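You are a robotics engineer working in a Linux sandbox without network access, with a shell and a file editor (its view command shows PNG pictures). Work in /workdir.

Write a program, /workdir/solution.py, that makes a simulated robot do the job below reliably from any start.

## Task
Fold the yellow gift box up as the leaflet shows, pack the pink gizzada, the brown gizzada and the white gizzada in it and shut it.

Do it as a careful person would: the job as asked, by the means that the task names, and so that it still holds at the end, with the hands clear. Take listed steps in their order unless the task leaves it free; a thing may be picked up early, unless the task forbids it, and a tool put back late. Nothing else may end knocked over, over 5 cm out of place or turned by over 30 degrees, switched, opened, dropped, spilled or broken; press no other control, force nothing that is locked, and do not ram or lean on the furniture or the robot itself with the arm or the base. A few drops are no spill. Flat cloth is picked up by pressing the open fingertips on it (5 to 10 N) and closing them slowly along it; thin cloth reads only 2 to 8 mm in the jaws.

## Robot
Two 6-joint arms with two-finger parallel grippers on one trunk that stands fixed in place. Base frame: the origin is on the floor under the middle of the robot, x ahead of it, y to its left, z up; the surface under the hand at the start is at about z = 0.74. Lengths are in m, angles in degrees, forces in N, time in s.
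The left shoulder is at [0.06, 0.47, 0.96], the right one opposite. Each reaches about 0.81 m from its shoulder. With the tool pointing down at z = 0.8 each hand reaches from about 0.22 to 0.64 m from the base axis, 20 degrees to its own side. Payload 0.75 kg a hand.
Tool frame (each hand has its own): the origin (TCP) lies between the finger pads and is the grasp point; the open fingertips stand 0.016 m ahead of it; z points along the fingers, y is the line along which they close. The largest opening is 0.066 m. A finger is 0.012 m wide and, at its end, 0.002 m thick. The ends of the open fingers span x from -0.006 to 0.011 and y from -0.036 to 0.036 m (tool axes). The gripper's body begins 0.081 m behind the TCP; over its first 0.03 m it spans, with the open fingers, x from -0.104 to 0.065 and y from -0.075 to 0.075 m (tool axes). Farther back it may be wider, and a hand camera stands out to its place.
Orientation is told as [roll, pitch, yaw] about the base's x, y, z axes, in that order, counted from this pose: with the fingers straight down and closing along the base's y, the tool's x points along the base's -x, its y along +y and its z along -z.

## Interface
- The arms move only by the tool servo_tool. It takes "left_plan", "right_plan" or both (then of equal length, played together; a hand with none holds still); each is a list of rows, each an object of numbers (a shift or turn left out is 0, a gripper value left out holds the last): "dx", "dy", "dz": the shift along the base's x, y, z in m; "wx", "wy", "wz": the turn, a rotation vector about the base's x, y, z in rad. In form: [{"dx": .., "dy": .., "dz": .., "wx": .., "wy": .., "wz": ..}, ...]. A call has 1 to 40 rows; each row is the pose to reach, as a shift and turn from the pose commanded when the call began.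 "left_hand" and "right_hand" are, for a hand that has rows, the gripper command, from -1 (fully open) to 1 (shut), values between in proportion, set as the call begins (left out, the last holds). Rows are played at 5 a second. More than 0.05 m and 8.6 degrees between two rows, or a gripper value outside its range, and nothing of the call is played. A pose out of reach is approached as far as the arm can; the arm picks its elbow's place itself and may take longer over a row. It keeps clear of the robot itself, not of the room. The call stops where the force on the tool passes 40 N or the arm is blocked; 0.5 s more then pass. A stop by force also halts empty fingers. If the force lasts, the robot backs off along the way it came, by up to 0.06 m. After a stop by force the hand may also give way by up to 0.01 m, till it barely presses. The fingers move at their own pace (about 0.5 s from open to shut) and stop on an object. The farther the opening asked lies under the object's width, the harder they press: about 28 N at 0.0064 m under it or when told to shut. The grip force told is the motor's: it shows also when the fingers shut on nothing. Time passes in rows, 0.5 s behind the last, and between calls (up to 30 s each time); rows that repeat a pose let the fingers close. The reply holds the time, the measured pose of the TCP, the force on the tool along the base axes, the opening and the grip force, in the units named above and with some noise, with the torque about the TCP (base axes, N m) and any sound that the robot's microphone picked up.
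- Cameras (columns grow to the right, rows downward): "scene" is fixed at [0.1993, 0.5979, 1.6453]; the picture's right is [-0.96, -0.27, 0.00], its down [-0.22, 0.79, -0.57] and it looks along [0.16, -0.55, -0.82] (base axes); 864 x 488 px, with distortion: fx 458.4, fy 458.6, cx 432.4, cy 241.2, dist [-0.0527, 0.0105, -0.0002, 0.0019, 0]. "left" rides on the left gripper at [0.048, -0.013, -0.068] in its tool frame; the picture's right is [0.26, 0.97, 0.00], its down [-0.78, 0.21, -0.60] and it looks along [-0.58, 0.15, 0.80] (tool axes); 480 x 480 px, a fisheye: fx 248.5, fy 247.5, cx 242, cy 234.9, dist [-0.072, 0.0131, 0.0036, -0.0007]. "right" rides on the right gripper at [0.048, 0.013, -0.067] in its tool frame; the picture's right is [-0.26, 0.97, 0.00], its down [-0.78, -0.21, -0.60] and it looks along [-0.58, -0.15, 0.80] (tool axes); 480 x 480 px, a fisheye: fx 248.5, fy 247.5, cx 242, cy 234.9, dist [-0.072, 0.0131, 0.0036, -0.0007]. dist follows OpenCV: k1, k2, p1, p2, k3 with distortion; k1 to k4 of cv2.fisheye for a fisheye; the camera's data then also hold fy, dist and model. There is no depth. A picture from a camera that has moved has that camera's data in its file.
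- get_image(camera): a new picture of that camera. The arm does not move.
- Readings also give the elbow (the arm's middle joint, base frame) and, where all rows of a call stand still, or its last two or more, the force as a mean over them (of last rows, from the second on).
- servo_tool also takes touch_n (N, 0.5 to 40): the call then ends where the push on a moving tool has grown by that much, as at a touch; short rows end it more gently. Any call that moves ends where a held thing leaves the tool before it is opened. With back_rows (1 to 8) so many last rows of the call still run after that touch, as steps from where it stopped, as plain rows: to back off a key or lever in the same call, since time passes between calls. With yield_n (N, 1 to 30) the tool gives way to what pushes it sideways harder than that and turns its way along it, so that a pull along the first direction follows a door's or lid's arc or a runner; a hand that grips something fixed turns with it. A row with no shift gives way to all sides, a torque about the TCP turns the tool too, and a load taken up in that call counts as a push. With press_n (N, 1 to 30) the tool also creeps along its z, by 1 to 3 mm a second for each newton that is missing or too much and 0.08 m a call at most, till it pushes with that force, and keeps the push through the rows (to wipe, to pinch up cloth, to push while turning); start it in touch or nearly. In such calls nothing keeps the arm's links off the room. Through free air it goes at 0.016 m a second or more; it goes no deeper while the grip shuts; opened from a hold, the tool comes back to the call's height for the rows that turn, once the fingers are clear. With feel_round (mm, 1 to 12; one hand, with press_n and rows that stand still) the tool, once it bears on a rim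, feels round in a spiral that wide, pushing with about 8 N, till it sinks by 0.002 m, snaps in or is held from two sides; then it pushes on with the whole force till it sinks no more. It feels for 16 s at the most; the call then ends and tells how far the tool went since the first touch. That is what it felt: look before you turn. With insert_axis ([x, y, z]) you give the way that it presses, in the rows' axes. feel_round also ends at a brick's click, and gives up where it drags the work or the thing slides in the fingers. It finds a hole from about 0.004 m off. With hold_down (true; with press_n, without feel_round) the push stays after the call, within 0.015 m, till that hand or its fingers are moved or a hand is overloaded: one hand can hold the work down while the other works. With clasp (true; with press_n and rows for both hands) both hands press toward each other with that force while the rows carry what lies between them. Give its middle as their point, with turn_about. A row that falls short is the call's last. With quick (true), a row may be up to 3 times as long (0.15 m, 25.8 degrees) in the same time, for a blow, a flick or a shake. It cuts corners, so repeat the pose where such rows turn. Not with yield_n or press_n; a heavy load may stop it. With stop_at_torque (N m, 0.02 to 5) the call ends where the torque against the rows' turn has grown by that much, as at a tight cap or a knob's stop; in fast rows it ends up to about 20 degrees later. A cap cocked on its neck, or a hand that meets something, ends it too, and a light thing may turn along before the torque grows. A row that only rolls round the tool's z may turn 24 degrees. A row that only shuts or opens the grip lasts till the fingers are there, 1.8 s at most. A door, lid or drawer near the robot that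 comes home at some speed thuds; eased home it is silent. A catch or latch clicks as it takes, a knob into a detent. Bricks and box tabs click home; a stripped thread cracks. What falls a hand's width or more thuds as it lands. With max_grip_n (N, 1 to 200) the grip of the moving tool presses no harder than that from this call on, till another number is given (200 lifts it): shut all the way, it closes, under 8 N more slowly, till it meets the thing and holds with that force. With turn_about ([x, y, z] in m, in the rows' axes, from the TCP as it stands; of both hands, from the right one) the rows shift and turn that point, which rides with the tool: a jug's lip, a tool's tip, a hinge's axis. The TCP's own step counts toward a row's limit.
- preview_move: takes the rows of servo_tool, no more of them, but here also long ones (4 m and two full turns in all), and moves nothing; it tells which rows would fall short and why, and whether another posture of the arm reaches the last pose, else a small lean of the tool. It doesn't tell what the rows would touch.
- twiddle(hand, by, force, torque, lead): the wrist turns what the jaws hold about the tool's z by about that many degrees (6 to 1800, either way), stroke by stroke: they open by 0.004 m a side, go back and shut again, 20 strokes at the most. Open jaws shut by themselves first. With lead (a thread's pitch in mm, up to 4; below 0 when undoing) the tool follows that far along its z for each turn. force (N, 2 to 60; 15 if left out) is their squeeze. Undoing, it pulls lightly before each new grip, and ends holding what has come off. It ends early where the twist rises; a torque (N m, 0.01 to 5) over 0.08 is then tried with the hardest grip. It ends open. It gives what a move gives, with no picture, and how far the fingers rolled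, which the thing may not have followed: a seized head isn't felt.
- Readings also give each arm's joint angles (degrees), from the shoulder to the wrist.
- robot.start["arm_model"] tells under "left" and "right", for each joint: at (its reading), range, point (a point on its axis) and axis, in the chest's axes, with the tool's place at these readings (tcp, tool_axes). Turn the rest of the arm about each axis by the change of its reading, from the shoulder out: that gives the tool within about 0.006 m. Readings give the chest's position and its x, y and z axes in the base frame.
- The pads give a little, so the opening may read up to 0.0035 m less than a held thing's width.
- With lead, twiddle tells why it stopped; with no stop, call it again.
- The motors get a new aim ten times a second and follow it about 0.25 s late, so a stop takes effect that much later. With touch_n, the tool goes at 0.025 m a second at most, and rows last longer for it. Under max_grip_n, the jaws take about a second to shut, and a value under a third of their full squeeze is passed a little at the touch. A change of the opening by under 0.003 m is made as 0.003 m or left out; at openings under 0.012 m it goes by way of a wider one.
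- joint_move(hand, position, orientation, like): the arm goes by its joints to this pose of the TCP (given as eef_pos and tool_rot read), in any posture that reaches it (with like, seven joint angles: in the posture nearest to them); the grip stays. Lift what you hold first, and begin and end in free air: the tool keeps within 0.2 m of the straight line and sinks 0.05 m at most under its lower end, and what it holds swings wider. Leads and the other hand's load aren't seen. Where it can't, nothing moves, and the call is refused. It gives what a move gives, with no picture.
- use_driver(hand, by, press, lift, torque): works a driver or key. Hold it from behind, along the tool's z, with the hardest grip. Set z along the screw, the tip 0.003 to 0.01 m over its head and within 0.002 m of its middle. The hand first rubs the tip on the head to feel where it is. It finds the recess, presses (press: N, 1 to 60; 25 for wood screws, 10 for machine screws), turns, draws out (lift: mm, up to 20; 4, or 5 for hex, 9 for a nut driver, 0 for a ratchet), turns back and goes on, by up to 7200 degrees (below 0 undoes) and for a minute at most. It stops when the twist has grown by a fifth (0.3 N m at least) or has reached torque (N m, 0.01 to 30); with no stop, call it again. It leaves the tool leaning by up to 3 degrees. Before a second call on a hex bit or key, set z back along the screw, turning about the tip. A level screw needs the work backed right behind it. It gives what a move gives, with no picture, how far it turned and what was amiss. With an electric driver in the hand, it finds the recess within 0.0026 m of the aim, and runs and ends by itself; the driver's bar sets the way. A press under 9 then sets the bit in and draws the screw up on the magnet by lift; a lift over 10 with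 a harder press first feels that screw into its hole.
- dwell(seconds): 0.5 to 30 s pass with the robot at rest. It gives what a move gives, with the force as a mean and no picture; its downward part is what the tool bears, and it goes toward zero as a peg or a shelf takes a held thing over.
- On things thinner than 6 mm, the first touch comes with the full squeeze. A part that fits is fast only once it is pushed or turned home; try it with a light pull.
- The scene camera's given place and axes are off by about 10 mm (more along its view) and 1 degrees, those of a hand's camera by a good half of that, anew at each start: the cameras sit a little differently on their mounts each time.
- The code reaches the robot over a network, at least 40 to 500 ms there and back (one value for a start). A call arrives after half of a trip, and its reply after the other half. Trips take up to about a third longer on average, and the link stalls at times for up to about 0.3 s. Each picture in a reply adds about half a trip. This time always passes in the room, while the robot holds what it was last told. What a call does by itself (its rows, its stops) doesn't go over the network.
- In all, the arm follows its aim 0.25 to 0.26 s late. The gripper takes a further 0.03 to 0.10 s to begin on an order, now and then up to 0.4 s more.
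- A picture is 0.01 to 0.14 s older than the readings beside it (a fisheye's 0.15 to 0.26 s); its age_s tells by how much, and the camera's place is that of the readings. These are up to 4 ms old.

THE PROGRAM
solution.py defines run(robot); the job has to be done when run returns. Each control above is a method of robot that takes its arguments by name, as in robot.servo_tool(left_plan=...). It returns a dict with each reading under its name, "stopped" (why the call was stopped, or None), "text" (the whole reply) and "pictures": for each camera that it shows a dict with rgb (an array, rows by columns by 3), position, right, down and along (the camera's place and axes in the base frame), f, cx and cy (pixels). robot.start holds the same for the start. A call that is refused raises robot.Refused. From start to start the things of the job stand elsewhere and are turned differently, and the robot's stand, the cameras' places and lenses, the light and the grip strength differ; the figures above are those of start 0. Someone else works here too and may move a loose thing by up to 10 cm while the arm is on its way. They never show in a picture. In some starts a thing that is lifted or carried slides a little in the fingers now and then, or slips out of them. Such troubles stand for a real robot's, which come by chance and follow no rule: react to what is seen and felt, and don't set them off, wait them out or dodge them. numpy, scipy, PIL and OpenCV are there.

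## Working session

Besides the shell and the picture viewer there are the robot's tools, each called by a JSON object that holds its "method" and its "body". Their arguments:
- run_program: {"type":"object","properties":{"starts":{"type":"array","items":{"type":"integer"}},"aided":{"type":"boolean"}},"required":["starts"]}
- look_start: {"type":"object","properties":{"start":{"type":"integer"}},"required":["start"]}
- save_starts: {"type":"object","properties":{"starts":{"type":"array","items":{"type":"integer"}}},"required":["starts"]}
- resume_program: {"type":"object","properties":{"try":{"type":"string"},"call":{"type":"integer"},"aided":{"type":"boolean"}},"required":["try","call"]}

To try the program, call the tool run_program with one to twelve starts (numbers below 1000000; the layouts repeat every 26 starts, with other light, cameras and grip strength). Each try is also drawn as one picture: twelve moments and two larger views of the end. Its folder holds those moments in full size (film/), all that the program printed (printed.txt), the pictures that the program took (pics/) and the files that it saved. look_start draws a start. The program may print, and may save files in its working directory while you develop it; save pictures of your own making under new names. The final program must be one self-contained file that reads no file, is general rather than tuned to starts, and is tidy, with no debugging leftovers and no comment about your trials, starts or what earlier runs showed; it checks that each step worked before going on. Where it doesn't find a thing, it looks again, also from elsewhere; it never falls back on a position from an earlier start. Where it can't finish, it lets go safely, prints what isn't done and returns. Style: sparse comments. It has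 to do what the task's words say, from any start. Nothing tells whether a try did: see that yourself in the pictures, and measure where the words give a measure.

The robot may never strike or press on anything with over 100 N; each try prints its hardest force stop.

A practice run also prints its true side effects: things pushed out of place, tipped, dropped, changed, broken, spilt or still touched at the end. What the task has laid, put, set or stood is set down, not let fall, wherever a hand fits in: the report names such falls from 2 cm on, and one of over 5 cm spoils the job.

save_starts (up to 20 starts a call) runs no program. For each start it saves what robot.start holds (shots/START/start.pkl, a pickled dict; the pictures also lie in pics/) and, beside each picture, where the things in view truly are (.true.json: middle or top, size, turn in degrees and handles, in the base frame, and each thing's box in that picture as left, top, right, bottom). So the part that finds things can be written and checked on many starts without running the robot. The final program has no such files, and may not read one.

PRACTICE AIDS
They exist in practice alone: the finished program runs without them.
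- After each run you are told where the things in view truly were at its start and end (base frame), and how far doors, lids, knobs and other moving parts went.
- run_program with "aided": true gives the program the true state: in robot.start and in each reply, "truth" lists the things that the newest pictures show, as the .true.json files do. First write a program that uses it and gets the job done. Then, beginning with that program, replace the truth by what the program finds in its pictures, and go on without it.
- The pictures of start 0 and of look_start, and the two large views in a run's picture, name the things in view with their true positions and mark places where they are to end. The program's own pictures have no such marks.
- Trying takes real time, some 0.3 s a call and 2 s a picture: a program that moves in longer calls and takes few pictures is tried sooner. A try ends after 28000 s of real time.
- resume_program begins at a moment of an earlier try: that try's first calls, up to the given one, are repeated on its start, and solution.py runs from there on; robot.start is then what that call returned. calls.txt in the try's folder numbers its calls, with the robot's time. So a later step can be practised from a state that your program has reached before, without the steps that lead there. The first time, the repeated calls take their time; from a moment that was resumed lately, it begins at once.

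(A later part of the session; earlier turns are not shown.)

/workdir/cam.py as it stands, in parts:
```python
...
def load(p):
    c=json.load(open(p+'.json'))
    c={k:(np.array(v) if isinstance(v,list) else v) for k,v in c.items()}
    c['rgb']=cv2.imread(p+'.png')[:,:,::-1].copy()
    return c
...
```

```bash
cd /workdir && ls && cat lib.py && cat kin.py && cat rig.py
```

```text
__pycache__
an1.py
an2.py
an3.py
an4.py
an5.py
cam.py
fit22.pkl
kin.py
lib.py
m.png
mont.py
pics
rig.py
runs
shots
solution.py
start0
tab.py
vis.py
import numpy as np, time, pickle
from scipy.spatial.transform import Rotation as Rot
np.set_printoptions(precision=1,suppress=True,linewidth=200)
R0=np.diag([-1.,1,-1])
TIP=np.array([.0025,0,.016])
def rot(rpy): return Rot.from_euler('xyz',rpy,degrees=True).as_matrix()@R0
def unit(v): v=np.array(v,float); return v/np.linalg.norm(v)
def frame(z,y):
    z=unit(z);y=np.array(y,float);y=unit(y-z*(y@z))
    return np.column_stack([np.cross(y,z),y,z])
def rz(d): return Rot.from_euler('z',d,degrees=True).as_matrix()
def rv(v): return Rot.from_rotvec(v).as_matrix()
def logr(R): return Rot.from_matrix(R).as_rotvec()
def lean(az,tilt,spin):
    """fingers point toward azimuth az, tilt from straight down; spin = yaw before tilting"""
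    a=np.radians(az)
    return rv(np.radians(tilt)*np.array([np.sin(a),-np.cos(a),0]))@rz(spin)@R0
H=('left','right')
SHORT={'front wall':'F','back wall':'B','lid':'L','tuck flap':'T'}
for s in H:
    for a,b in (('front ear','fe'),('back ear','be'),('outer wall','o'),('wall top','t'),('inner wall','i'),('lid wing','w')): SHORT[s+' '+a]=s[0]+b
class Rig:
    def __init__(s,robot,cmd=None):
        s.robot=robot;s.r=robot.start;s.log=[];s.n=0
        s.cmd=cmd or {h:s.read(h) for h in H}
    def read(s,h):
        R=rot(s.r[h+'_tool_rot']);return np.array(s.r[h+'_eef_pos'])+R@TIP,R
    def go(s,v=.1,w=35,hold=1,**kw):
        paths={h:kw.pop(h) for h in H if h in kw}
        paths={h:[s.cmd[h]]+[(np.array(p,float),R) for p,R in (x if isinstance(x,list) else [x])] for h,x in paths.items()}
        m=max(len(x) for x in paths.values())
        for x in paths.values(): x+= [x[-1]]*(m-len(x))
        rows={h:[] for h in paths}
        for k in range(1,m):
            n=max(max(np.linalg.norm(x[k][0]-x[k-1][0])/v*5,np.degrees(np.linalg.norm(logr(x[k][1]@x[k-1][1].T)))/w*5) for x in paths.values())
            n=max(1,int(np.ceil(n)))
            for h,x in paths.items():
                ww=logr(x[k][1]@x[k-1][1].T)
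                rows[h]+=[(x[k-1][0]+(x[k][0]-x[k-1][0])*j/n,rv(ww*j/n)@x[k-1][1]) for j in range(1,n+1)]
        for h in rows: rows[h]+=[rows[h][-1]]*hold
        N=len(next(iter(rows.values())))
        for a in range(0,N,40):
            k2=dict(kw)
            for h in rows:
                p0,Ra=s.cmd[h]
                k2[h+'_plan']=[dict(zip(('dx','dy','dz','wx','wy','wz'),map(float,np.r_[p-R@TIP-p0+Ra@TIP,logr(R@Ra.T)]))) for p,R in rows[h][a:a+40]]
                s.cmd[h]=rows[h][a:a+40][-1]
            s.r=s.robot.servo_tool(**k2);s.n+=1
            extra=[l for l in s.r['text'].split('\n') if not l.startswith(('t:','left_','right_','chest','left joints','right joints'))]
            if extra or s.r['stopped']: print('  !!',s.r['stopped'],extra)
            if s.r['stopped']:
                for h in rows: s.cmd[h]=s.read(h)
                break
        return s.r
    def show(s,tag=''):
        o=f'{s.n} {tag} t={s.r["t"]}'
        for h in H:
            p,R=s.read(h)
            o+=f' | {h[0]} p{p*1000} e{(p-s.cmd[h][0])*1000} F{np.array(s.r.get(h+"_mean force",s.r[h+"_force"]))} w{s.r[h+"_width"]*1000:.1f}'
        print(o,flush=True)
    def pic(s,c):
        r=s.robot.get_image(camera=c);s.n+=1
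        s.log.append(dict(cam=c,r=s.r,pic=r['pictures'][c],truth=r.get('truth'),n=s.n,cmd=dict(s.cmd)))
        s.truth=r.get('truth');return r['pictures'][c]
    def angles(s,t=None):
        t=t or s.r['truth'];t=t['things'] if isinstance(t,dict) else t
        o=''
        for x in t:
            if x['name']=='yellow gift box': o=f"box {x['centre']} {x['yaw']} tilt {x['tilt']} "+o
            if 'now' in x and abs(x['now'])>.5: o+=f" {SHORT[x['name'][16:]]}={x['now']:.0f}"
        print('     ',o,flush=True)
    def save(s): pickle.dump(s.log,open('log.pkl','wb'))
def boxframe(t):
    t=t['things'] if isinstance(t,dict) else t
    b=[x for x in t if x['name']=='yellow gift box'][0]
    c=np.array(b['centre']);c[2]=.74;R=rz(b['yaw'])
    return (lambda x,y,z:c+R@np.array([x,y,z])/1000),b['yaw']
from lib import *
SIDE={'left':1,'right':-1}
SH={h:np.array([.06,.47*SIDE[h],.96]) for h in H}
LU=np.hypot(.06,.3);AU=np.arctan2(.06,.3);LF=.3;LT=.1997
def ax(i,a):
    c,s=np.cos(a),np.sin(a)
    return np.array([[[1,0,0],[0,c,-s],[0,s,c]],[[c,0,s],[0,1,0],[-s,0,c]],[[c,-s,0],[s,c,0],[0,0,1]]][i])
RT=np.array([[0,0,1.],[0,1,0],[-1,0,0]])
def fk(h,q):
    """tip position, rotation, jacobian at the tip, joint points"""
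    k=-SIDE[h];p=SH[h].copy();R=np.eye(3);A=[];P=[]
    for i,(a,sg,off,link) in enumerate(((2,k,0,(0,0,0)),(1,1,0,(.06,0,.3)),(1,1,-np.pi/2,(LF,0,0)),(0,k,0,(0,0,0)),(1,1,0,(0,0,0)),(0,k,0,(LT,0,0)))):
        A.append(R[:,a]*sg);P.append(p);R=R@ax(a,sg*q[i]+off);p=p+R@link
    R=R@RT;p=p+R@TIP;A=np.array(A);P=np.array(P)
    return p,R,np.vstack([np.cross(A,p-P).T,A.T]),P
def ik(h,p,R):
    k=-SIDE[h];w=p-R@TIP-LT*R[:,2]-SH[h];az=np.arctan2(w[1],w[0]);r=np.hypot(w[0],w[1]);d=np.hypot(r,w[2])
    c=(LU**2+d*d-LF**2)/(2*LU*d)
    if abs(c)>1.02: return None
    c=min(c,1)
    u=np.pi/2-np.arctan2(w[2],r)-np.arccos(c)
    f=np.arctan2(-(w[2]-LU*np.cos(u)),r-LU*np.sin(u))
    M=(ax(2,az)@ax(1,f)).T@R@RT.T
    b=np.arccos(np.clip(M[0,0],-1,1));a=np.arctan2(M[1,0],-M[2,0]);c=np.arctan2(M[0,1],M[0,2])
    return np.array([k*az,u-AU,f-(u-AU)+np.pi/2,k*a,b,k*c])
def qread(r,h): return np.radians(np.delete(r[h+'_joint angles'],2))
LIM=np.radians([[-170,-100,4,-170,8,-170],[170,68.5,175,170,122,170]])
BODY=np.array([[x,y,z] for x,y,z in [(0,.075,-.097),(0,-.075,-.097),(0,.075,-.127),(0,-.075,-.127),(.065,0,-.085),(-.108,.021,-.11),(-.108,-.021,-.11),(-.1,0,-.14),(.03,.03,-.2),(-.03,.03,-.2),(.03,-.03,-.2),(-.03,-.03,-.2)]])
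def ok(h,p,R):
    q=ik(h,p,R)
    if q is None or (q<LIM[0]).any() or (q>LIM[1]).any(): return False
    b=p+BODY@R.T
    return not ((b[:,0]<.185)&(b[:,2]<.88)).any() and b[:,2].min()>.75
if __name__=='__main__':
    np.set_printoptions(precision=2)
    for i in range(4):
        d=pickle.load(open(f'shots/{i}/start.pkl','rb'))
        for h in H:
            q=qread(d,h);p,R,J,P=fk(h,q);Rr=rot(d[h+'_tool_rot'])
            print((p-R@TIP-d[h+'_eef_pos'])*1000,np.degrees(logr(R@Rr.T)),np.degrees(ik(h,p,R)-q))
from kin import *
DEAD=np.radians([.25,.95,.8,.6,.3,.6]);BIAS=np.radians([0,.15,.6,0,0,0])
KP=np.array([80,230,200,40,70,20.])
class Arm:
    def __init__(a,h,r):
        a.h=h;a.off=np.zeros(6);a.base=np.zeros(3);a.dead=DEAD.copy();a.bias=BIAS.copy();a.s=np.zeros(6);a.trim=np.zeros(6)
        a.update(r);a.cmd=fk(h,a.q-a.bias)[:2];a.goal=a.q.copy();a.push=np.zeros(3)
    def update(a,r):
        R=rot(r[a.h+'_tool_rot']);q=ik(a.h,np.array(r[a.h+'_eef_pos'])+R@TIP,R);a.q=q if q is not None else qread(r,a.h)
        a.F=np.array(r.get(a.h+'_mean force',r[a.h+'_force']));a.width=r[a.h+'_width']
    def pose(a,q=None):
        p,R,_,_=fk(a.h,(a.q if q is None else q)+a.off);return p+a.base,R
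    def solve(a,p,R):
        q=ik(a.h,p-a.base,R)
        if q is None: raise ValueError(f'{a.h} out of reach {p}')
        return q-a.off
    def aim(a,q,sharp=False):
        dq=q-a.goal;a.s=np.clip(a.s+dq/np.radians(.1),-1,1);a.goal=q
        return fk(a.h,q+a.s*a.dead-a.bias+a.trim+fk(a.h,q)[2][:3].T@a.push/KP)[:2]
class Rig2(Rig):
    def __init__(s,robot):
        s.robot=robot;s.r=robot.start;s.log=[];s.n=0;s.arm={h:Arm(h,s.r) for h in H};s.ids=[]
    def send(s,aims,**kw):
        for h,rows in aims.items():
            p0,Ra=s.arm[h].cmd
            kw[h+'_plan']=[dict(zip(('dx','dy','dz','wx','wy','wz'),map(float,np.r_[p-R@TIP-p0+Ra@TIP,logr(R@Ra.T)]))) for p,R in rows]
            s.arm[h].cmd=rows[-1]
        s.r=s.robot.servo_tool(**kw);s.n+=1
        for a in s.arm.values(): a.update(s.r)
        s.ids.append({h:(a.cmd,a.q,a.F,a.goal,a.push,a.s) for h,a in s.arm.items()})
        extra=[l for l in s.r['text'].split('\n') if not l.startswith(('t:','left_','right_','chest','left joints','right joints','stop'))]
        if extra or s.r['stopped']: print('  !!',s.r['stopped'],extra)
        if s.r['stopped'] or 'out of reach' in s.r['text']:
            for h in aims:
                a=s.arm[h];a.cmd=fk(h,a.q)[:2];a.goal=a.q.copy();a.s*=0
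            return False
        return True
    def go(s,v=.1,w=30,hold=1,**kw):
        paths={h:kw.pop(h) for h in H if h in kw}
        paths={h:[s.arm[h].pose(s.arm[h].goal)]+[(np.array(p,float),R) for p,R in (x if isinstance(x,list) else [x])] for h,x in paths.items()}
        m=max(len(x) for x in paths.values())
        for x in paths.values(): x+= [x[-1]]*(m-len(x))
        rows={h:[] for h in paths}
        for k in range(1,m):
            n=max(max(np.linalg.norm(x[k][0]-x[k-1][0])/v*5,np.degrees(np.linalg.norm(logr(x[k][1]@x[k-1][1].T)))/w*5) for x in paths.values())
            n=max(1,int(np.ceil(n)))
            for h,x in paths.items():
                ww=logr(x[k][1]@x[k-1][1].T);a=s.arm[h]
                rows[h]+=[a.aim(a.solve(x[k-1][0]+(x[k][0]-x[k-1][0])*j/n,rv(ww*j/n)@x[k-1][1])) for j in range(1,n+1)]
        for h in rows: rows[h]+=[rows[h][-1]]*hold
        N=len(next(iter(rows.values())))
        for i in range(0,N,40):
            if not s.send({h:rows[h][i:i+40] for h in rows},**kw): return False
        return True
    def settle(s,*hs,tol=.0012,n=3):
        for i in range(n):
            aims={}
            for h in hs:
                a=s.arm[h]
                if np.linalg.norm(a.pose()[0]-a.pose(a.goal)[0])<tol: continue
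                e=a.goal-a.q;act=np.abs(e)>np.radians(.05)
                same=act&(np.sign(e)*a.s>.9);a.trim+=e*same;a.s=np.where(act,np.sign(e),a.s)
                aims[h]=[a.aim(a.goal)]*2
            if not aims: break
            s.send(aims)
    def show(s,tag='',hs=H):
        o=f'{s.n} {tag} t={s.r["t"]}'
        for h in hs:
            a=s.arm[h];p=a.pose()[0]
            o+=f' | {h[0]} p{s.inv(p)} e{s.inv(p)-s.inv(a.pose(a.goal)[0])} F{s.Rb.T@a.F}'
        print(o,flush=True)
    def setbox(s,t=None):
        B,yaw=boxframe(t or s.r['truth']);s.Rb=rz(yaw);s.bc=B(0,0,0);return B,yaw
    def inv(s,p): return s.Rb.T@(p-s.bc)*1000
    def pic(s,c):
        r=s.robot.get_image(camera=c);s.n+=1
        s.log.append(dict(cam=c,r=s.r,pic=r['pictures'][c],truth=r.get('truth'),n=s.n))
        s.truth=r.get('truth');return r['pictures'][c]
    def save(s): pickle.dump(s.log,open('log.pkl','wb'));pickle.dump(s.ids,open('ids.pkl','wb'))
def cal22(g):
    g.arm['left'].off=np.radians([.42,.72,-.65,-1.31,3.47,-1.52]);g.arm['left'].base=np.array([11.36,1.67,2.73])/1000
    g.arm['right'].off=np.radians([-1.79,.03,0,5.33,-2.35,.62]);g.arm['right'].base=np.array([-8.16,-4.31,.7])/1000
```

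```bash
cd /workdir && cat vis.py && cat cam.py && cat mont.py && cat runs/009_start22/solution.py && cat runs/008_start22/solution.py
```

```text
from kin import *
import cv2
from scipy.optimize import least_squares
from cam import project
TH=2.6
HALF=[(9,-99.6),(105,-99.6),(105,-97.5),(128,-97.5),(151,-83),(151,-57),(147,-52.5),(156,-51.6),(156,-48.5),(163,-48.5),(209,-46),(209,-10),(209,10),(209,46),(163,48.5),(156,48.5),(156,51.6),(147,52.5),(151,57),(151,83),(128,97.5),(105,97.5),(100,101),(112,107),(126,125),(137,153),(137,178),(99,193),(97,199),(92.4,199),(92.4,222),(86,236),(73,241.5)]
OUT=np.array(HALF+[(-x,y) for x,y in HALF[::-1]],float)
def yellow(rgb):
    f=rgb.astype(np.float32);return (f[...,1]-f[...,2])-.6*np.abs(f[...,0]-f[...,1]-.15*f[...,0])
def sample(img,uv):
    sh=uv.shape[:-1];uv=uv.reshape(-1,1,2).astype(np.float32)
    o=np.concatenate([cv2.remap(img,uv[i:i+30000],None,cv2.INTER_LINEAR) for i in range(0,len(uv),30000)])
    return o.reshape(sh+img.shape[2:])
def moved(c,x):
    R=rv(x[3:]);return dict(c,position=c['position']+x[:3],right=R@c['right'],down=R@c['down'],along=R@c['along'])
def outline(step=4):
    P=[];N=[];I=[]
    for k,(a,b) in enumerate(zip(OUT,np.roll(OUT,-1,0))):
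        L=np.linalg.norm(b-a)
        if L<12 or (abs(a[0])==abs(b[0]) and abs(a[0])==9) or abs(a[1])==10==abs(b[1]): continue
        for t in np.arange(3,L-2,step): P.append(a+(b-a)*t/L);N.append(np.array([b[1]-a[1],a[0]-b[0]])/L);I.append(k)
    return np.array(P),np.array(N),np.array(I)
def fitcam(c,bc,yaw,ranges=(30,20,12,6,4,3)):
    P,N,I=outline();Rb=rz(yaw)
    W=np.c_[P,np.full(len(P),TH)]/1000@Rb.T+bc;WN=np.c_[N,0*N[:,0]]@Rb.T
    Y=cv2.GaussianBlur(yellow(c['rgb']),(0,0),.7);V=c['rgb'].astype(np.float32)
    x=np.zeros(6)
    for rg in ranges:
        cc=moved(c,x);uv=project(cc,W);t=project(cc,W+np.cross([0,0,1],WN)*.001)-uv;n=np.c_[t[:,1],-t[:,0]];n/=np.linalg.norm(n,axis=1)[:,None]
        n*=np.sign(((project(cc,W+WN*.001)-uv)*n).sum(1))[:,None]
        s=np.arange(-rg-4,rg+4.01,.5);S=uv[:,None]+n[:,None]*s[None,:,None]
        y=sample(Y,S);gr=y[:,:-4]-y[:,4:];k=np.argmax(gr[:,6:-6],1)+8;r=np.arange(len(k))
        out=sample(V,S[r,np.minimum(k+7,len(s)-1)])
        good=(y[r,k-5]>50)&(gr[r,k-2]>20)&(y[r,k+6]<.6*y[r,k-5])&(out[:,0]>100)&(np.hypot(*(uv-[c['cx'],c['cy']]).T)<(245 if c['model']=='fisheye' else 1e9))&(uv>2).all(1)&(uv[:,0]<Y.shape[1]-3)&(uv[:,1]<Y.shape[0]-3)
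        a,b,d=gr[r,k-3],gr[r,k-2],gr[r,k-1];off=s[k]+.5*np.clip(.5*(a-d)/(a-2*b+d-1e-6),-1,1)
        tg=uv+n*off[:,None]
        if good.sum()<30: return None
        f=lambda x:np.r_[((project(moved(c,x),W[good])-tg[good])*n[good]).sum(1),x*np.array([1/.01]*3+[1/.07]*3)*(1+rg/3)]
        sol=least_squares(f,x,loss='cauchy',f_scale=max(.6,rg/6),x_scale=[.01]*3+[.05]*3);x=sol.x
    e=sol.fun[:-6];J=sol.jac
    return dict(x=x,cam=moved(c,x),n=int((abs(e)<1.5).sum()),rms=np.sqrt(np.mean(np.minimum(e**2,2.25))),H=J.T@J,pts=tg[good],e=e,seg=I[good],P=P[good],N=N[good],nn=n[good])
def draw(c,bc,yaw,f=None):
    im=cv2.resize(c['rgb'][:,:,::-1],None,fx=2,fy=2,interpolation=cv2.INTER_CUBIC)
    P=np.concatenate([np.linspace(a,b,12) for a,b in zip(OUT,np.roll(OUT,-1,0))])
    W=np.c_[P,np.full(len(P),TH)]/1000@rz(yaw).T+bc
    for cc,col in ((c,(255,0,0)),)+(((f['cam'],(0,0,255)),) if f else ()):
        cv2.polylines(im,[np.int32((project(cc,W)*2+.5)*8)],True,col,1,cv2.LINE_AA,3)
    return im
import numpy as np, cv2, json
def load(p):
    c=json.load(open(p+'.json'))
    c={k:(np.array(v) if isinstance(v,list) else v) for k,v in c.items()}
    c['rgb']=cv2.imread(p+'.png')[:,:,::-1].copy()
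    return c
def project(c,P):
    P=np.asarray(P,float)
    d=P-c['position']
    x,y,z=d@c['right'],d@c['down'],d@c['along']
    k=c['dist']
    if c['model']=='fisheye':
        r=np.hypot(x,y)+1e-12; t=np.arctan2(r,z); t2=t*t
        s=t*(1+t2*(k[0]+t2*(k[1]+t2*(k[2]+t2*k[3]))))/r
        u,v=x*s,y*s
    else:
        x,y=x/z,y/z; r2=x*x+y*y; s=1+r2*(k[0]+r2*(k[1]+r2*k[4]))
        u=x*s+2*k[2]*x*y+k[3]*(r2+2*x*x); v=y*s+k[2]*(r2+2*y*y)+2*k[3]*x*y
    return np.stack([u*c['f']+c['cx'],v*c['fy']+c['cy']],-1)
def truth(i):
    T={}
    for c in ('scene','left','right'):
        for t in json.load(open(f'shots/{i}/pics/000_{c}.true.json'))['things']: T[t['name']]=t
    return T
import cv2,numpy as np,glob,sys
# mont.py run pattern[,pattern] [cols] [width] [crop x0,y0,x1,y1]
d=glob.glob(f'runs/{sys.argv[1]}*')[0]
f=[]
for p in sys.argv[2].split(','): f+=sorted(glob.glob(f'{d}/pics/*{p}*.png')) if not p.startswith('f') else sorted(glob.glob(f'{d}/film/{p[1:]}*.png'))
cols=int(sys.argv[3]) if len(sys.argv)>3 else 3
W=int(sys.argv[4]) if len(sys.argv)>4 else 500
ims=[]
for x in f:
    i=cv2.imread(x)
    if len(sys.argv)>5 and i.shape[1]>480:
        a=list(map(int,sys.argv[5].split(',')));i=i[a[1]:a[3],a[0]:a[2]]
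    i=cv2.resize(i,(W,int(W*i.shape[0]/i.shape[1])),interpolation=cv2.INTER_CUBIC if W>i.shape[1] else cv2.INTER_AREA)
    cv2.putText(i,x.split('/')[-1][:-4],(5,18),0,.55,(0,255,0),2);ims.append(i)
rows=[]
for k in range(0,len(ims),cols):
    r=ims[k:k+cols];h=max(i.shape[0] for i in r);o=np.zeros((h,W*cols,3),np.uint8)
    for j,i in enumerate(r): o[:i.shape[0],j*W:(j+1)*W]=i
    rows.append(o)
cv2.imwrite('m.png',np.vstack(rows))
import sys; sys.path.insert(0,'/workdir')
from rig import *
def run(robot):
  try: main(robot)
  finally: print('\n'*3+' '*3000)
def main(robot):
    g=Rig2(robot);cal22(g);L,Rt=g.arm['left'],g.arm['right']
    B,yaw=g.setbox(robot.start['truth'])
    RL=lean(-70,15,0); RR=lean(60,15,0)
    g.go(left=(B(-70,30,20),RL),right=(B(90,30,20),RR),left_hand=1,right_hand=1)
    g.go(left=(B(-70,30,3),RL),right=(B(90,30,3),RR),v=.03);g.show()
    L.push=np.array([1.5,0,-4.]);Rt.push=L.push.copy()
    g.go(left=(B(-70,75,3),RL),right=(B(90,75,3),RR),v=.03);g.show();g.angles()
    L.push*=0;Rt.push*=0
    g.go(left=(B(-70,75,20),RL),right=(B(90,75,30),RR),v=.03);g.show();g.angles()
    B,yaw=g.setbox();RR=lean(yaw+90,12,yaw+180)
    f=lambda x,y,z:(B(x,y,z)-RR[:,1]*.033,RR)
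    print(g.inv(f(60,-107,0)[0]))
    g.go(left=(B(-85,25,20),RL),right=f(70,-107,25),right_hand=-1);g.show('above')
    g.go(left=(B(-85,25,3),RL),right=f(70,-107,0),v=.03);g.show()
    L.push=np.array([0,0,-12.]);g.go(left=(B(-85,25,3),RL),hold=2);g.show();g.angles()
    g.go(right=f(70,-99.6,.5),v=.02);g.show('edge',['right']);g.angles()
    g.pic('right')
    Rt.push=g.Rb@[0,4,0];g.go(right=f(70,-99.6,.5),v=.02);g.show('push',['right']);g.angles()
    def arc(r,a): return f(70,-51.6-r*np.cos(np.radians(a)),r*np.sin(np.radians(a)))
    for r,a in ((48,6),(48,12),(48,20),(48,30),(48,45),(48,60)):
        g.go(right=arc(r,a),v=.03);g.show(a,['right']);g.angles()
    g.pic('scene');g.angles(g.truth)
    if max(t.get('now',0) for t in g.truth)<3: return g.save()
    Rt.push*=0
    g.go(right=[arc(65,45),arc(110,45)],v=.05);g.show();g.angles()
    RR=lean(yaw+90,12,yaw+180)
    def arc(r,a): return (B(70,-51.6-r*np.cos(np.radians(a)),r*np.sin(np.radians(a))),RR)
    g.go(right=[(B(70,-110,70),RR),(B(70,-108,6),RR)],v=.05,right_hand=1);g.show();g.angles()
    for a1 in (70,85,100,115,130,150):
        g.go(right=[arc(40,a) for a in list(range(20,a1,10))+[a1]],v=.05);g.show(a1,['right']);g.angles()
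        if a1 in(100,150): g.pic('scene');g.pic('left')
        g.go(right=[arc(40,a) for a in range(a1,19,-10)]+[arc(55,12)],v=.05);g.angles()
    g.angles(robot.dwell(seconds=20)['truth'])
    for k in range(2):
      g.go(right=[arc(40,a) for a in range(20,151,10)],v=.05);g.angles()
      g.angles(robot.dwell(seconds=15*k+1)['truth'])
      g.go(right=[arc(40,a) for a in range(150,19,-10)],v=.05);g.angles()
    g.angles(robot.dwell(seconds=20)['truth'])
    g.pic('scene')
    g.save()
import sys; sys.path.insert(0,'/workdir')
from rig import *
def run(robot):
  try: main(robot)
  finally: print('\n'*3+' '*3000)
def main(robot):
    g=Rig2(robot);cal22(g);L,Rt=g.arm['left'],g.arm['right']
    B,yaw=g.setbox(robot.start['truth'])
    RL=lean(-70,15,0); RR=lean(yaw+180,15,yaw+90)
    f=lambda x,y,z:(B(x,y,z)+RR[:,1]*.033,RR)
    print(g.inv(f(220,25,0)[0]))
    g.go(left=(B(-70,15,20),RL),right=f(216,25,15),left_hand=1,right_hand=-1);g.show('above');g.settle(*H);g.show('settled')
    g.go(left=(B(-70,15,3),RL),right=f(216,25,0),v=.03);g.show()
    L.push=np.array([0,0,-12.]);g.go(left=(B(-70,15,3),RL),hold=2);g.show();g.angles()
    B,yaw=boxframe(g.r['truth'])
    g.go(right=f(209,25,.5),v=.02);g.show('edge',['right']);g.angles()
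    g.pic('right');g.pic('scene')
    Rt.push=g.Rb@[-4,0,0];g.go(right=f(209,25,.5),v=.02);g.show('push',['right']);g.angles()
    def arc(r,a): return f(108+r*np.cos(np.radians(a)),25,r*np.sin(np.radians(a)))
    for r,a in ((100,3),(100,6),(100,10),(85,20)):
        if a==20: Rt.push*=0
        g.go(right=arc(r,a),v=.03);g.show(a,['right']);g.angles()
    g.pic('scene');g.angles(g.truth)
    if max(t.get('now',0) for t in g.truth)<3: return g.save()
    g.go(right=arc(60,40),v=.05);g.show();g.angles()
    g.go(right=(B(160,25,30),RR),v=.05,right_hand=1);g.show();g.angles()
    g.pic('scene');g.angles(g.truth)
    g.save()
```

View /workdir/start0/pics/000_scene.png

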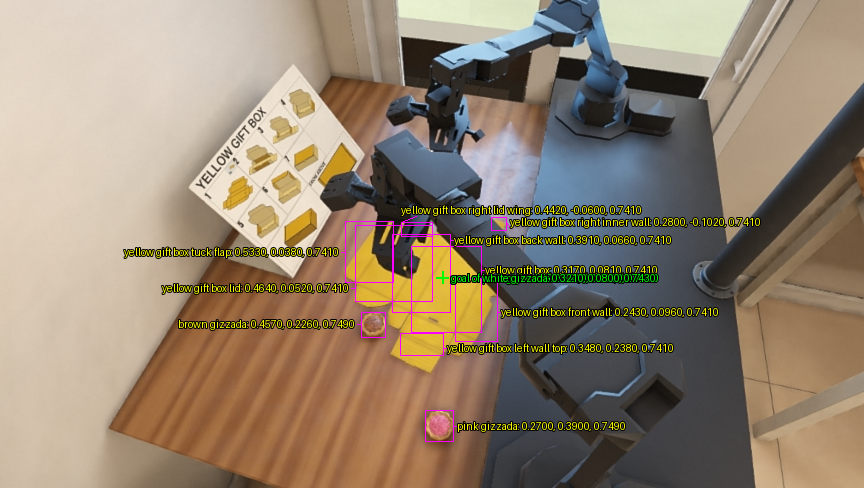

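```bash
cd /workdir && cat tab.py && python3 tab.py && python3 -c "
import json
t=json.load(open('shots/22/pics/000_scene.true.json'))
for k,v in t.items():
    if k!='things': print(k,v)
for x in t['things']: print(x)
" | cut -c1-600; ls runs; ls runs/009_start22 runs/009_start22/*/ | head -50
```

```text
import json,glob,pickle,sys
import numpy as np
P={}
for i in sorted(int(p.split('/')[1]) for p in glob.glob('shots/*')):
    T={}
    for c in ('scene','left','right'):
        for t in json.load(open(f'shots/{i}/pics/000_{c}.true.json'))['things']: T[t['name']]=t
    d=pickle.load(open(f'shots/{i}/start.pkl','rb'))
    b=T.get('yellow gift box')
    if i>12: print(i,b['centre'],b['yaw'],[ (n[:2],T[n+' gizzada']['centre'][:2]) for n in ('pink','brown','white') if n+' gizzada' in T], np.round(d['pictures']['scene']['position'],2), d['pictures']['scene']['f'])
    a=np.radians(b['yaw']);R=np.array([[np.cos(a),-np.sin(a),0],[np.sin(a),np.cos(a),0],[0,0,1]])
    for n,t in T.items():
        if 'pivot' in t:
            f=lambda p:R.T@(np.array(p)-b['centre'])*1000
            P.setdefault(n,[]).append(np.r_[f(t['centre'])[:2],f(t['pivot'])[:2],(R.T@t['axis'])[:2],f(t['handles'][0])[:2] if 'handles' in t else [0,0]])
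        if 'inside' in n: P.setdefault(n,[]).append(R.T@(np.array(t['top'])-b['centre'])*1000)
np.set_printoptions(precision=1,suppress=True,linewidth=200)
for n in sorted(P): print(n[16:].ljust(20),len(P[n]),np.mean(P[n],0),np.std(P[n],0).max().round(1))
13 [0.352, 0.008, 0.741] -115.0 [('pi', [0.406, 0.35]), ('br', [0.225, 0.3]), ('wh', [0.375, -0.305])] [-0.    0.36  1.61] 525.5
14 [0.345, -0.048, 0.741] -79.0 [('pi', [0.252, 0.244]), ('br', [0.356, 0.319]), ('wh', [0.271, -0.307])] [ 0.21 -0.51  1.62] 508.3
15 [0.352, -0.083, 0.741] -94.0 [('pi', [0.655, 0.154]), ('br', [0.461, 0.248]), ('wh', [0.579, -0.298])] [0.18 0.65 1.31] 571.0
16 [0.365, 0.013, 0.741] 136.0 [('pi', [0.465, 0.203]), ('br', [0.505, 0.32]), ('wh', [0.356, -0.292])] [-0.3   0.77  2.15] 628.0
17 [0.44, -0.002, 0.741] 152.0 [('pi', [0.33, 0.27]), ('br', [0.517, 0.205]), ('wh', [0.56, -0.279])] [0.18 0.64 1.43] 519.2
18 [0.435, -0.011, 0.741] 138.0 [('pi', [0.303, 0.284]), ('br', [0.395, 0.292]), ('wh', [0.316, -0.309])] [ 0.32 -0.58  1.59] 534.7
19 [0.379, 0.105, 0.741] -81.0 [('pi', [0.401, 0.431]), ('br', [0.241, 0.31]), ('wh', [0.468, -0.283])] [ 0.28 -0.52  1.56] 464.0
20 [0.43, 0.016, 0.741] 82.0 [('pi', [0.317, 0.225]), ('br', [0.581, 0.227]), ('wh', [0.373, -0.283])] [0.08 0.41 1.56] 568.1
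21 [0.378, -0.095, 0.741] -87.0 [('pi', [0.375, 0.251]), ('br', [0.685, 0.206]), ('wh', [0.511, -0.288])] [-0.21  1.18  1.78] 628.0
22 [0.337, -0.035, 0.741] -88.0 [('pi', [0.285, 0.345]), ('br', [0.434, 0.212]), ('wh', [0.42, -0.29])] [0.2  0.66 1.52] 539.6
23 [0.499, 0.001, 0.741] 100.0 [('pi', [0.361, 0.208]), ('br', [0.569, 0.221]), ('wh', [0.436, -0.29])] [0.2  1.39 1.7 ] 628.0
24 [0.376, -0.108, 0.741] -33.0 [('pi', [0.345, 0.239]), ('br', [0.264, 0.272]), ('wh', [0.346, -0.43])] [0.06 0.56 1.93] 628.0
25 [0.343, -0.057, 0.741] -102.0 [('pi', [0.439, 0.229]), ('br', [0.518, 0.304]), ('wh', [0.382, -0.343])] [-0.16 -0.39  1.45] 622.6
back wall            20 [-0.  75.8  0.1 51.6  1.  -0.   0.   0. ] 0.6
front wall           19 [  0.  -75.3  -0.1 -51.6  -1.    0.    0.    0. ] 0.4
inside               26 [0. 4. 2.] 0.5
left back ear        19 [-126.8   74.3 -104.8   76.4    0.     1.  -144.3   70.5] 0.8
left front ear       15 [-127.1  -74.  -104.9  -76.     0.     1.  -144.5  -70.1] 0.7
left inner wall      19 [-186.2    0.2 -163.1    0.1    0.     1.  -202.1    0.1] 1.0
left lid wing        16 [-113.6  150.9  -96.6  148.1    0.     1.  -127.5  162.4] 0.9
left outer wall      21 [-132.6    0.2 -108.2    0.2    0.     1.     0.     0. ] 0.8
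left wall top        22 [-159.8    0.3 -156.2    0.3    0.     1.     0.     0. ] 0.9
lid                  14 [  0.6 149.6   0.4  99.6   1.   -0.    0.    0. ] 0.9
right back ear       18 [127.2  74.  105.1  76.1  -0.   -1.  144.5  70. ] 0.7
right front ear      21 [126.9 -74.3 104.9 -76.4  -0.   -1.  144.4 -70.4] 0.8
right inner wall     18 [186.5  -0.3 163.2  -0.4  -0.   -1.  202.2  -0.5] 1.2
right lid wing       11 [114.5 150.4  97.4 147.7  -0.   -1.  128.4 161.7] 0.8
right outer wall     21 [132.5  -0.2 108.3  -0.2  -0.   -1.    0.    0. ] 0.8
right wall top       20 [159.9  -0.2 156.4  -0.4  -0.   -1.    0.    0. ] 1.0
tuck flap            12 [  0.8 219.9   0.4 199.1   1.   -0.    0.8 232.3] 1.2
time_s 0.0
{'name': 'yellow gift box', 'centre': [0.337, -0.035, 0.741], 'size': [0.216, 0.103, 0.003], 'yaw': -88.0, 'tilt': 0, 'foot_top_z': [0.74, 0.743], 'box': [420, 191, 495, 279]}
{'name': 'pink gizzada', 'centre': [0.285, 0.345, 0.749], 'size': [0.052, 0.052, 0.018], 'yaw': -114.0, 'tilt': 0, 'foot_top_z': [0.74, 0.758], 'box': [416, 398, 451, 434]}
{'name': 'yellow gift box inside', 'top': [0.341, -0.035, 0.743], 'size': [0.172, 0.076], 'yaw': -88.0}
{'name': 'brown gizzada', 'centre': [0.434, 0.212, 0.749], 'size': [0.052, 0.052, 0.018], 'yaw': -131.0, 'tilt': 0, 'foot_top_z': [0.74, 0.758], 'box': [354, 306, 386, 335]}
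{'name': 'white gizzada', 'centre': [0.42, -0.29, 0.749], 'size': [0.052, 0.052, 0.018], 'yaw': 139.0, 'tilt': 0, 'foot_top_z': [0.74, 0.758]}
{'name': 'yellow gift box right outer wall', 'centre': [0.341, -0.167, 0.741], 'moves': 'turns', 'axis': [-1.0, -0.04, 0.0], 'pivot': [0.341, -0.143, 0.741], 'now': -0.0, 'shut_open': [90.0, 0.0], 'box': [446, 175, 497, 198]}
{'name': 'yellow gift box right front ear', 'centre': [0.267, -0.165, 0.741], 'handles': [[0.272, -0.182, 0.741]], 'moves': 'turns', 'axis': [-1.0, -0.04, 0.0], 'pivot': [0.264, -0.143, 0.741], 'now': -0.0, 'shut_open': [90.0, 0.0], 'box': [496, 194, 502, 200]}
{'name': 'yellow gift box right wall top', 'centre': [0.342, -0.195, 0.741], 'moves': 'turns', 'axis': [-1.0, -0.04, 0.0], 'pivot': [0.342, -0.191, 0.741], 'now': 0.0, 'shut_open': [90.0, 0.0], 'box': [452, 174, 480, 180]}
{'name': 'yellow gift box left inner wall', 'centre': [0.33, 0.151, 0.741], 'handles': [[0.329, 0.167, 0.741]], 'moves': 'turns', 'axis': [1.0, 0.04, 0.0], 'pivot': [0.33, 0.128, 0.741], 'now': 0.0, 'shut_open': [90.0, 0.0], 'box': [410, 293, 468, 325]}
{'name': 'yellow gift box right inner wall', 'centre': [0.343, -0.221, 0.741], 'handles': [[0.344, -0.237, 0.741]], 'moves': 'turns', 'axis': [-1.0, -0.04, 0.0], 'pivot': [0.343, -0.198, 0.741], 'now': 0.0, 'shut_open': [90.0, 0.0], 'box': [453, 161, 477, 178]}
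{'name': 'yellow gift box left wall top', 'centre': [0.331, 0.125, 0.741], 'moves': 'turns', 'axis': [1.0, 0.04, 0.0], 'pivot': [0.331, 0.121, 0.741], 'now': 0.0, 'shut_open': [90.0, 0.0], 'box': [415, 290, 469, 303]}
{'name': 'yellow gift box right back ear', 'centre': [0.415, -0.159, 0.741], 'handles': [[0.412, -0.177, 0.741]], 'moves': 'turns', 'axis': [-1.0, -0.04, 0.0], 'pivot': [0.417, -0.137, 0.741], 'now': 0.0, 'shut_open': [90.0, 0.0], 'box': [425, 174, 449, 191]}
{'name': 'yellow gift box front wall', 'centre': [0.261, -0.038, 0.741], 'moves': 'turns', 'axis': [-0.04, 1.0, 0.0], 'pivot': [0.285, -0.037, 0.741], 'now': 0.0, 'shut_open': [90.0, 0.0], 'box': [476, 199, 508, 283]}
{'name': 'yellow gift box left back ear', 'centre': [0.406, 0.095, 0.741], 'handles': [[0.401, 0.112, 0.741]], 'moves': 'turns', 'axis': [1.0, 0.04, 0.0], 'pivot': [0.409, 0.073, 0.741], 'now': 0.0, 'shut_open': [90.0, 0.0], 'box': [395, 264, 420, 288]}
{'name': 'yellow gift box left outer wall', 'centre': [0.332, 0.098, 0.741], 'moves': 'turns', 'axis': [1.0, 0.04, 0.0], 'pivot': [0.333, 0.073, 0.741], 'now': -0.0, 'shut_open': [90.0, 0.0], 'box': [414, 269, 476, 301]}
{'name': 'yellow gift box back wall', 'centre': [0.412, -0.032, 0.741], 'moves': 'turns', 'axis': [0.04, -1.0, 0.0], 'pivot': [0.388, -0.033, 0.741], 'now': -0.0, 'shut_open': [90.0, 0.0], 'box': [396, 188, 445, 268]}
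003_start9
004_start9
005_start9
006_start22
006_start9
007_start22
008_start22
009_start22
010_start22
runs/009_start22:
calls.txt
film
film.png
ids.pkl
log.pkl
pics
printed.txt
solution.py

runs/009_start22/film/:
00_0s.png
01_5s.png
02_5s.png
03_14s.png
04_14s.png
05_19s.png
06_19s.png
07_25s.png
08_25s.png
09_27s.png
10_27s.png
11_27s.png

runs/009_start22/pics/:
000_left.json
000_left.png
000_right.json
000_right.png
000_scene.json
000_scene.png
011_right.json
011_right.png
021_scene.json
021_scene.png
```

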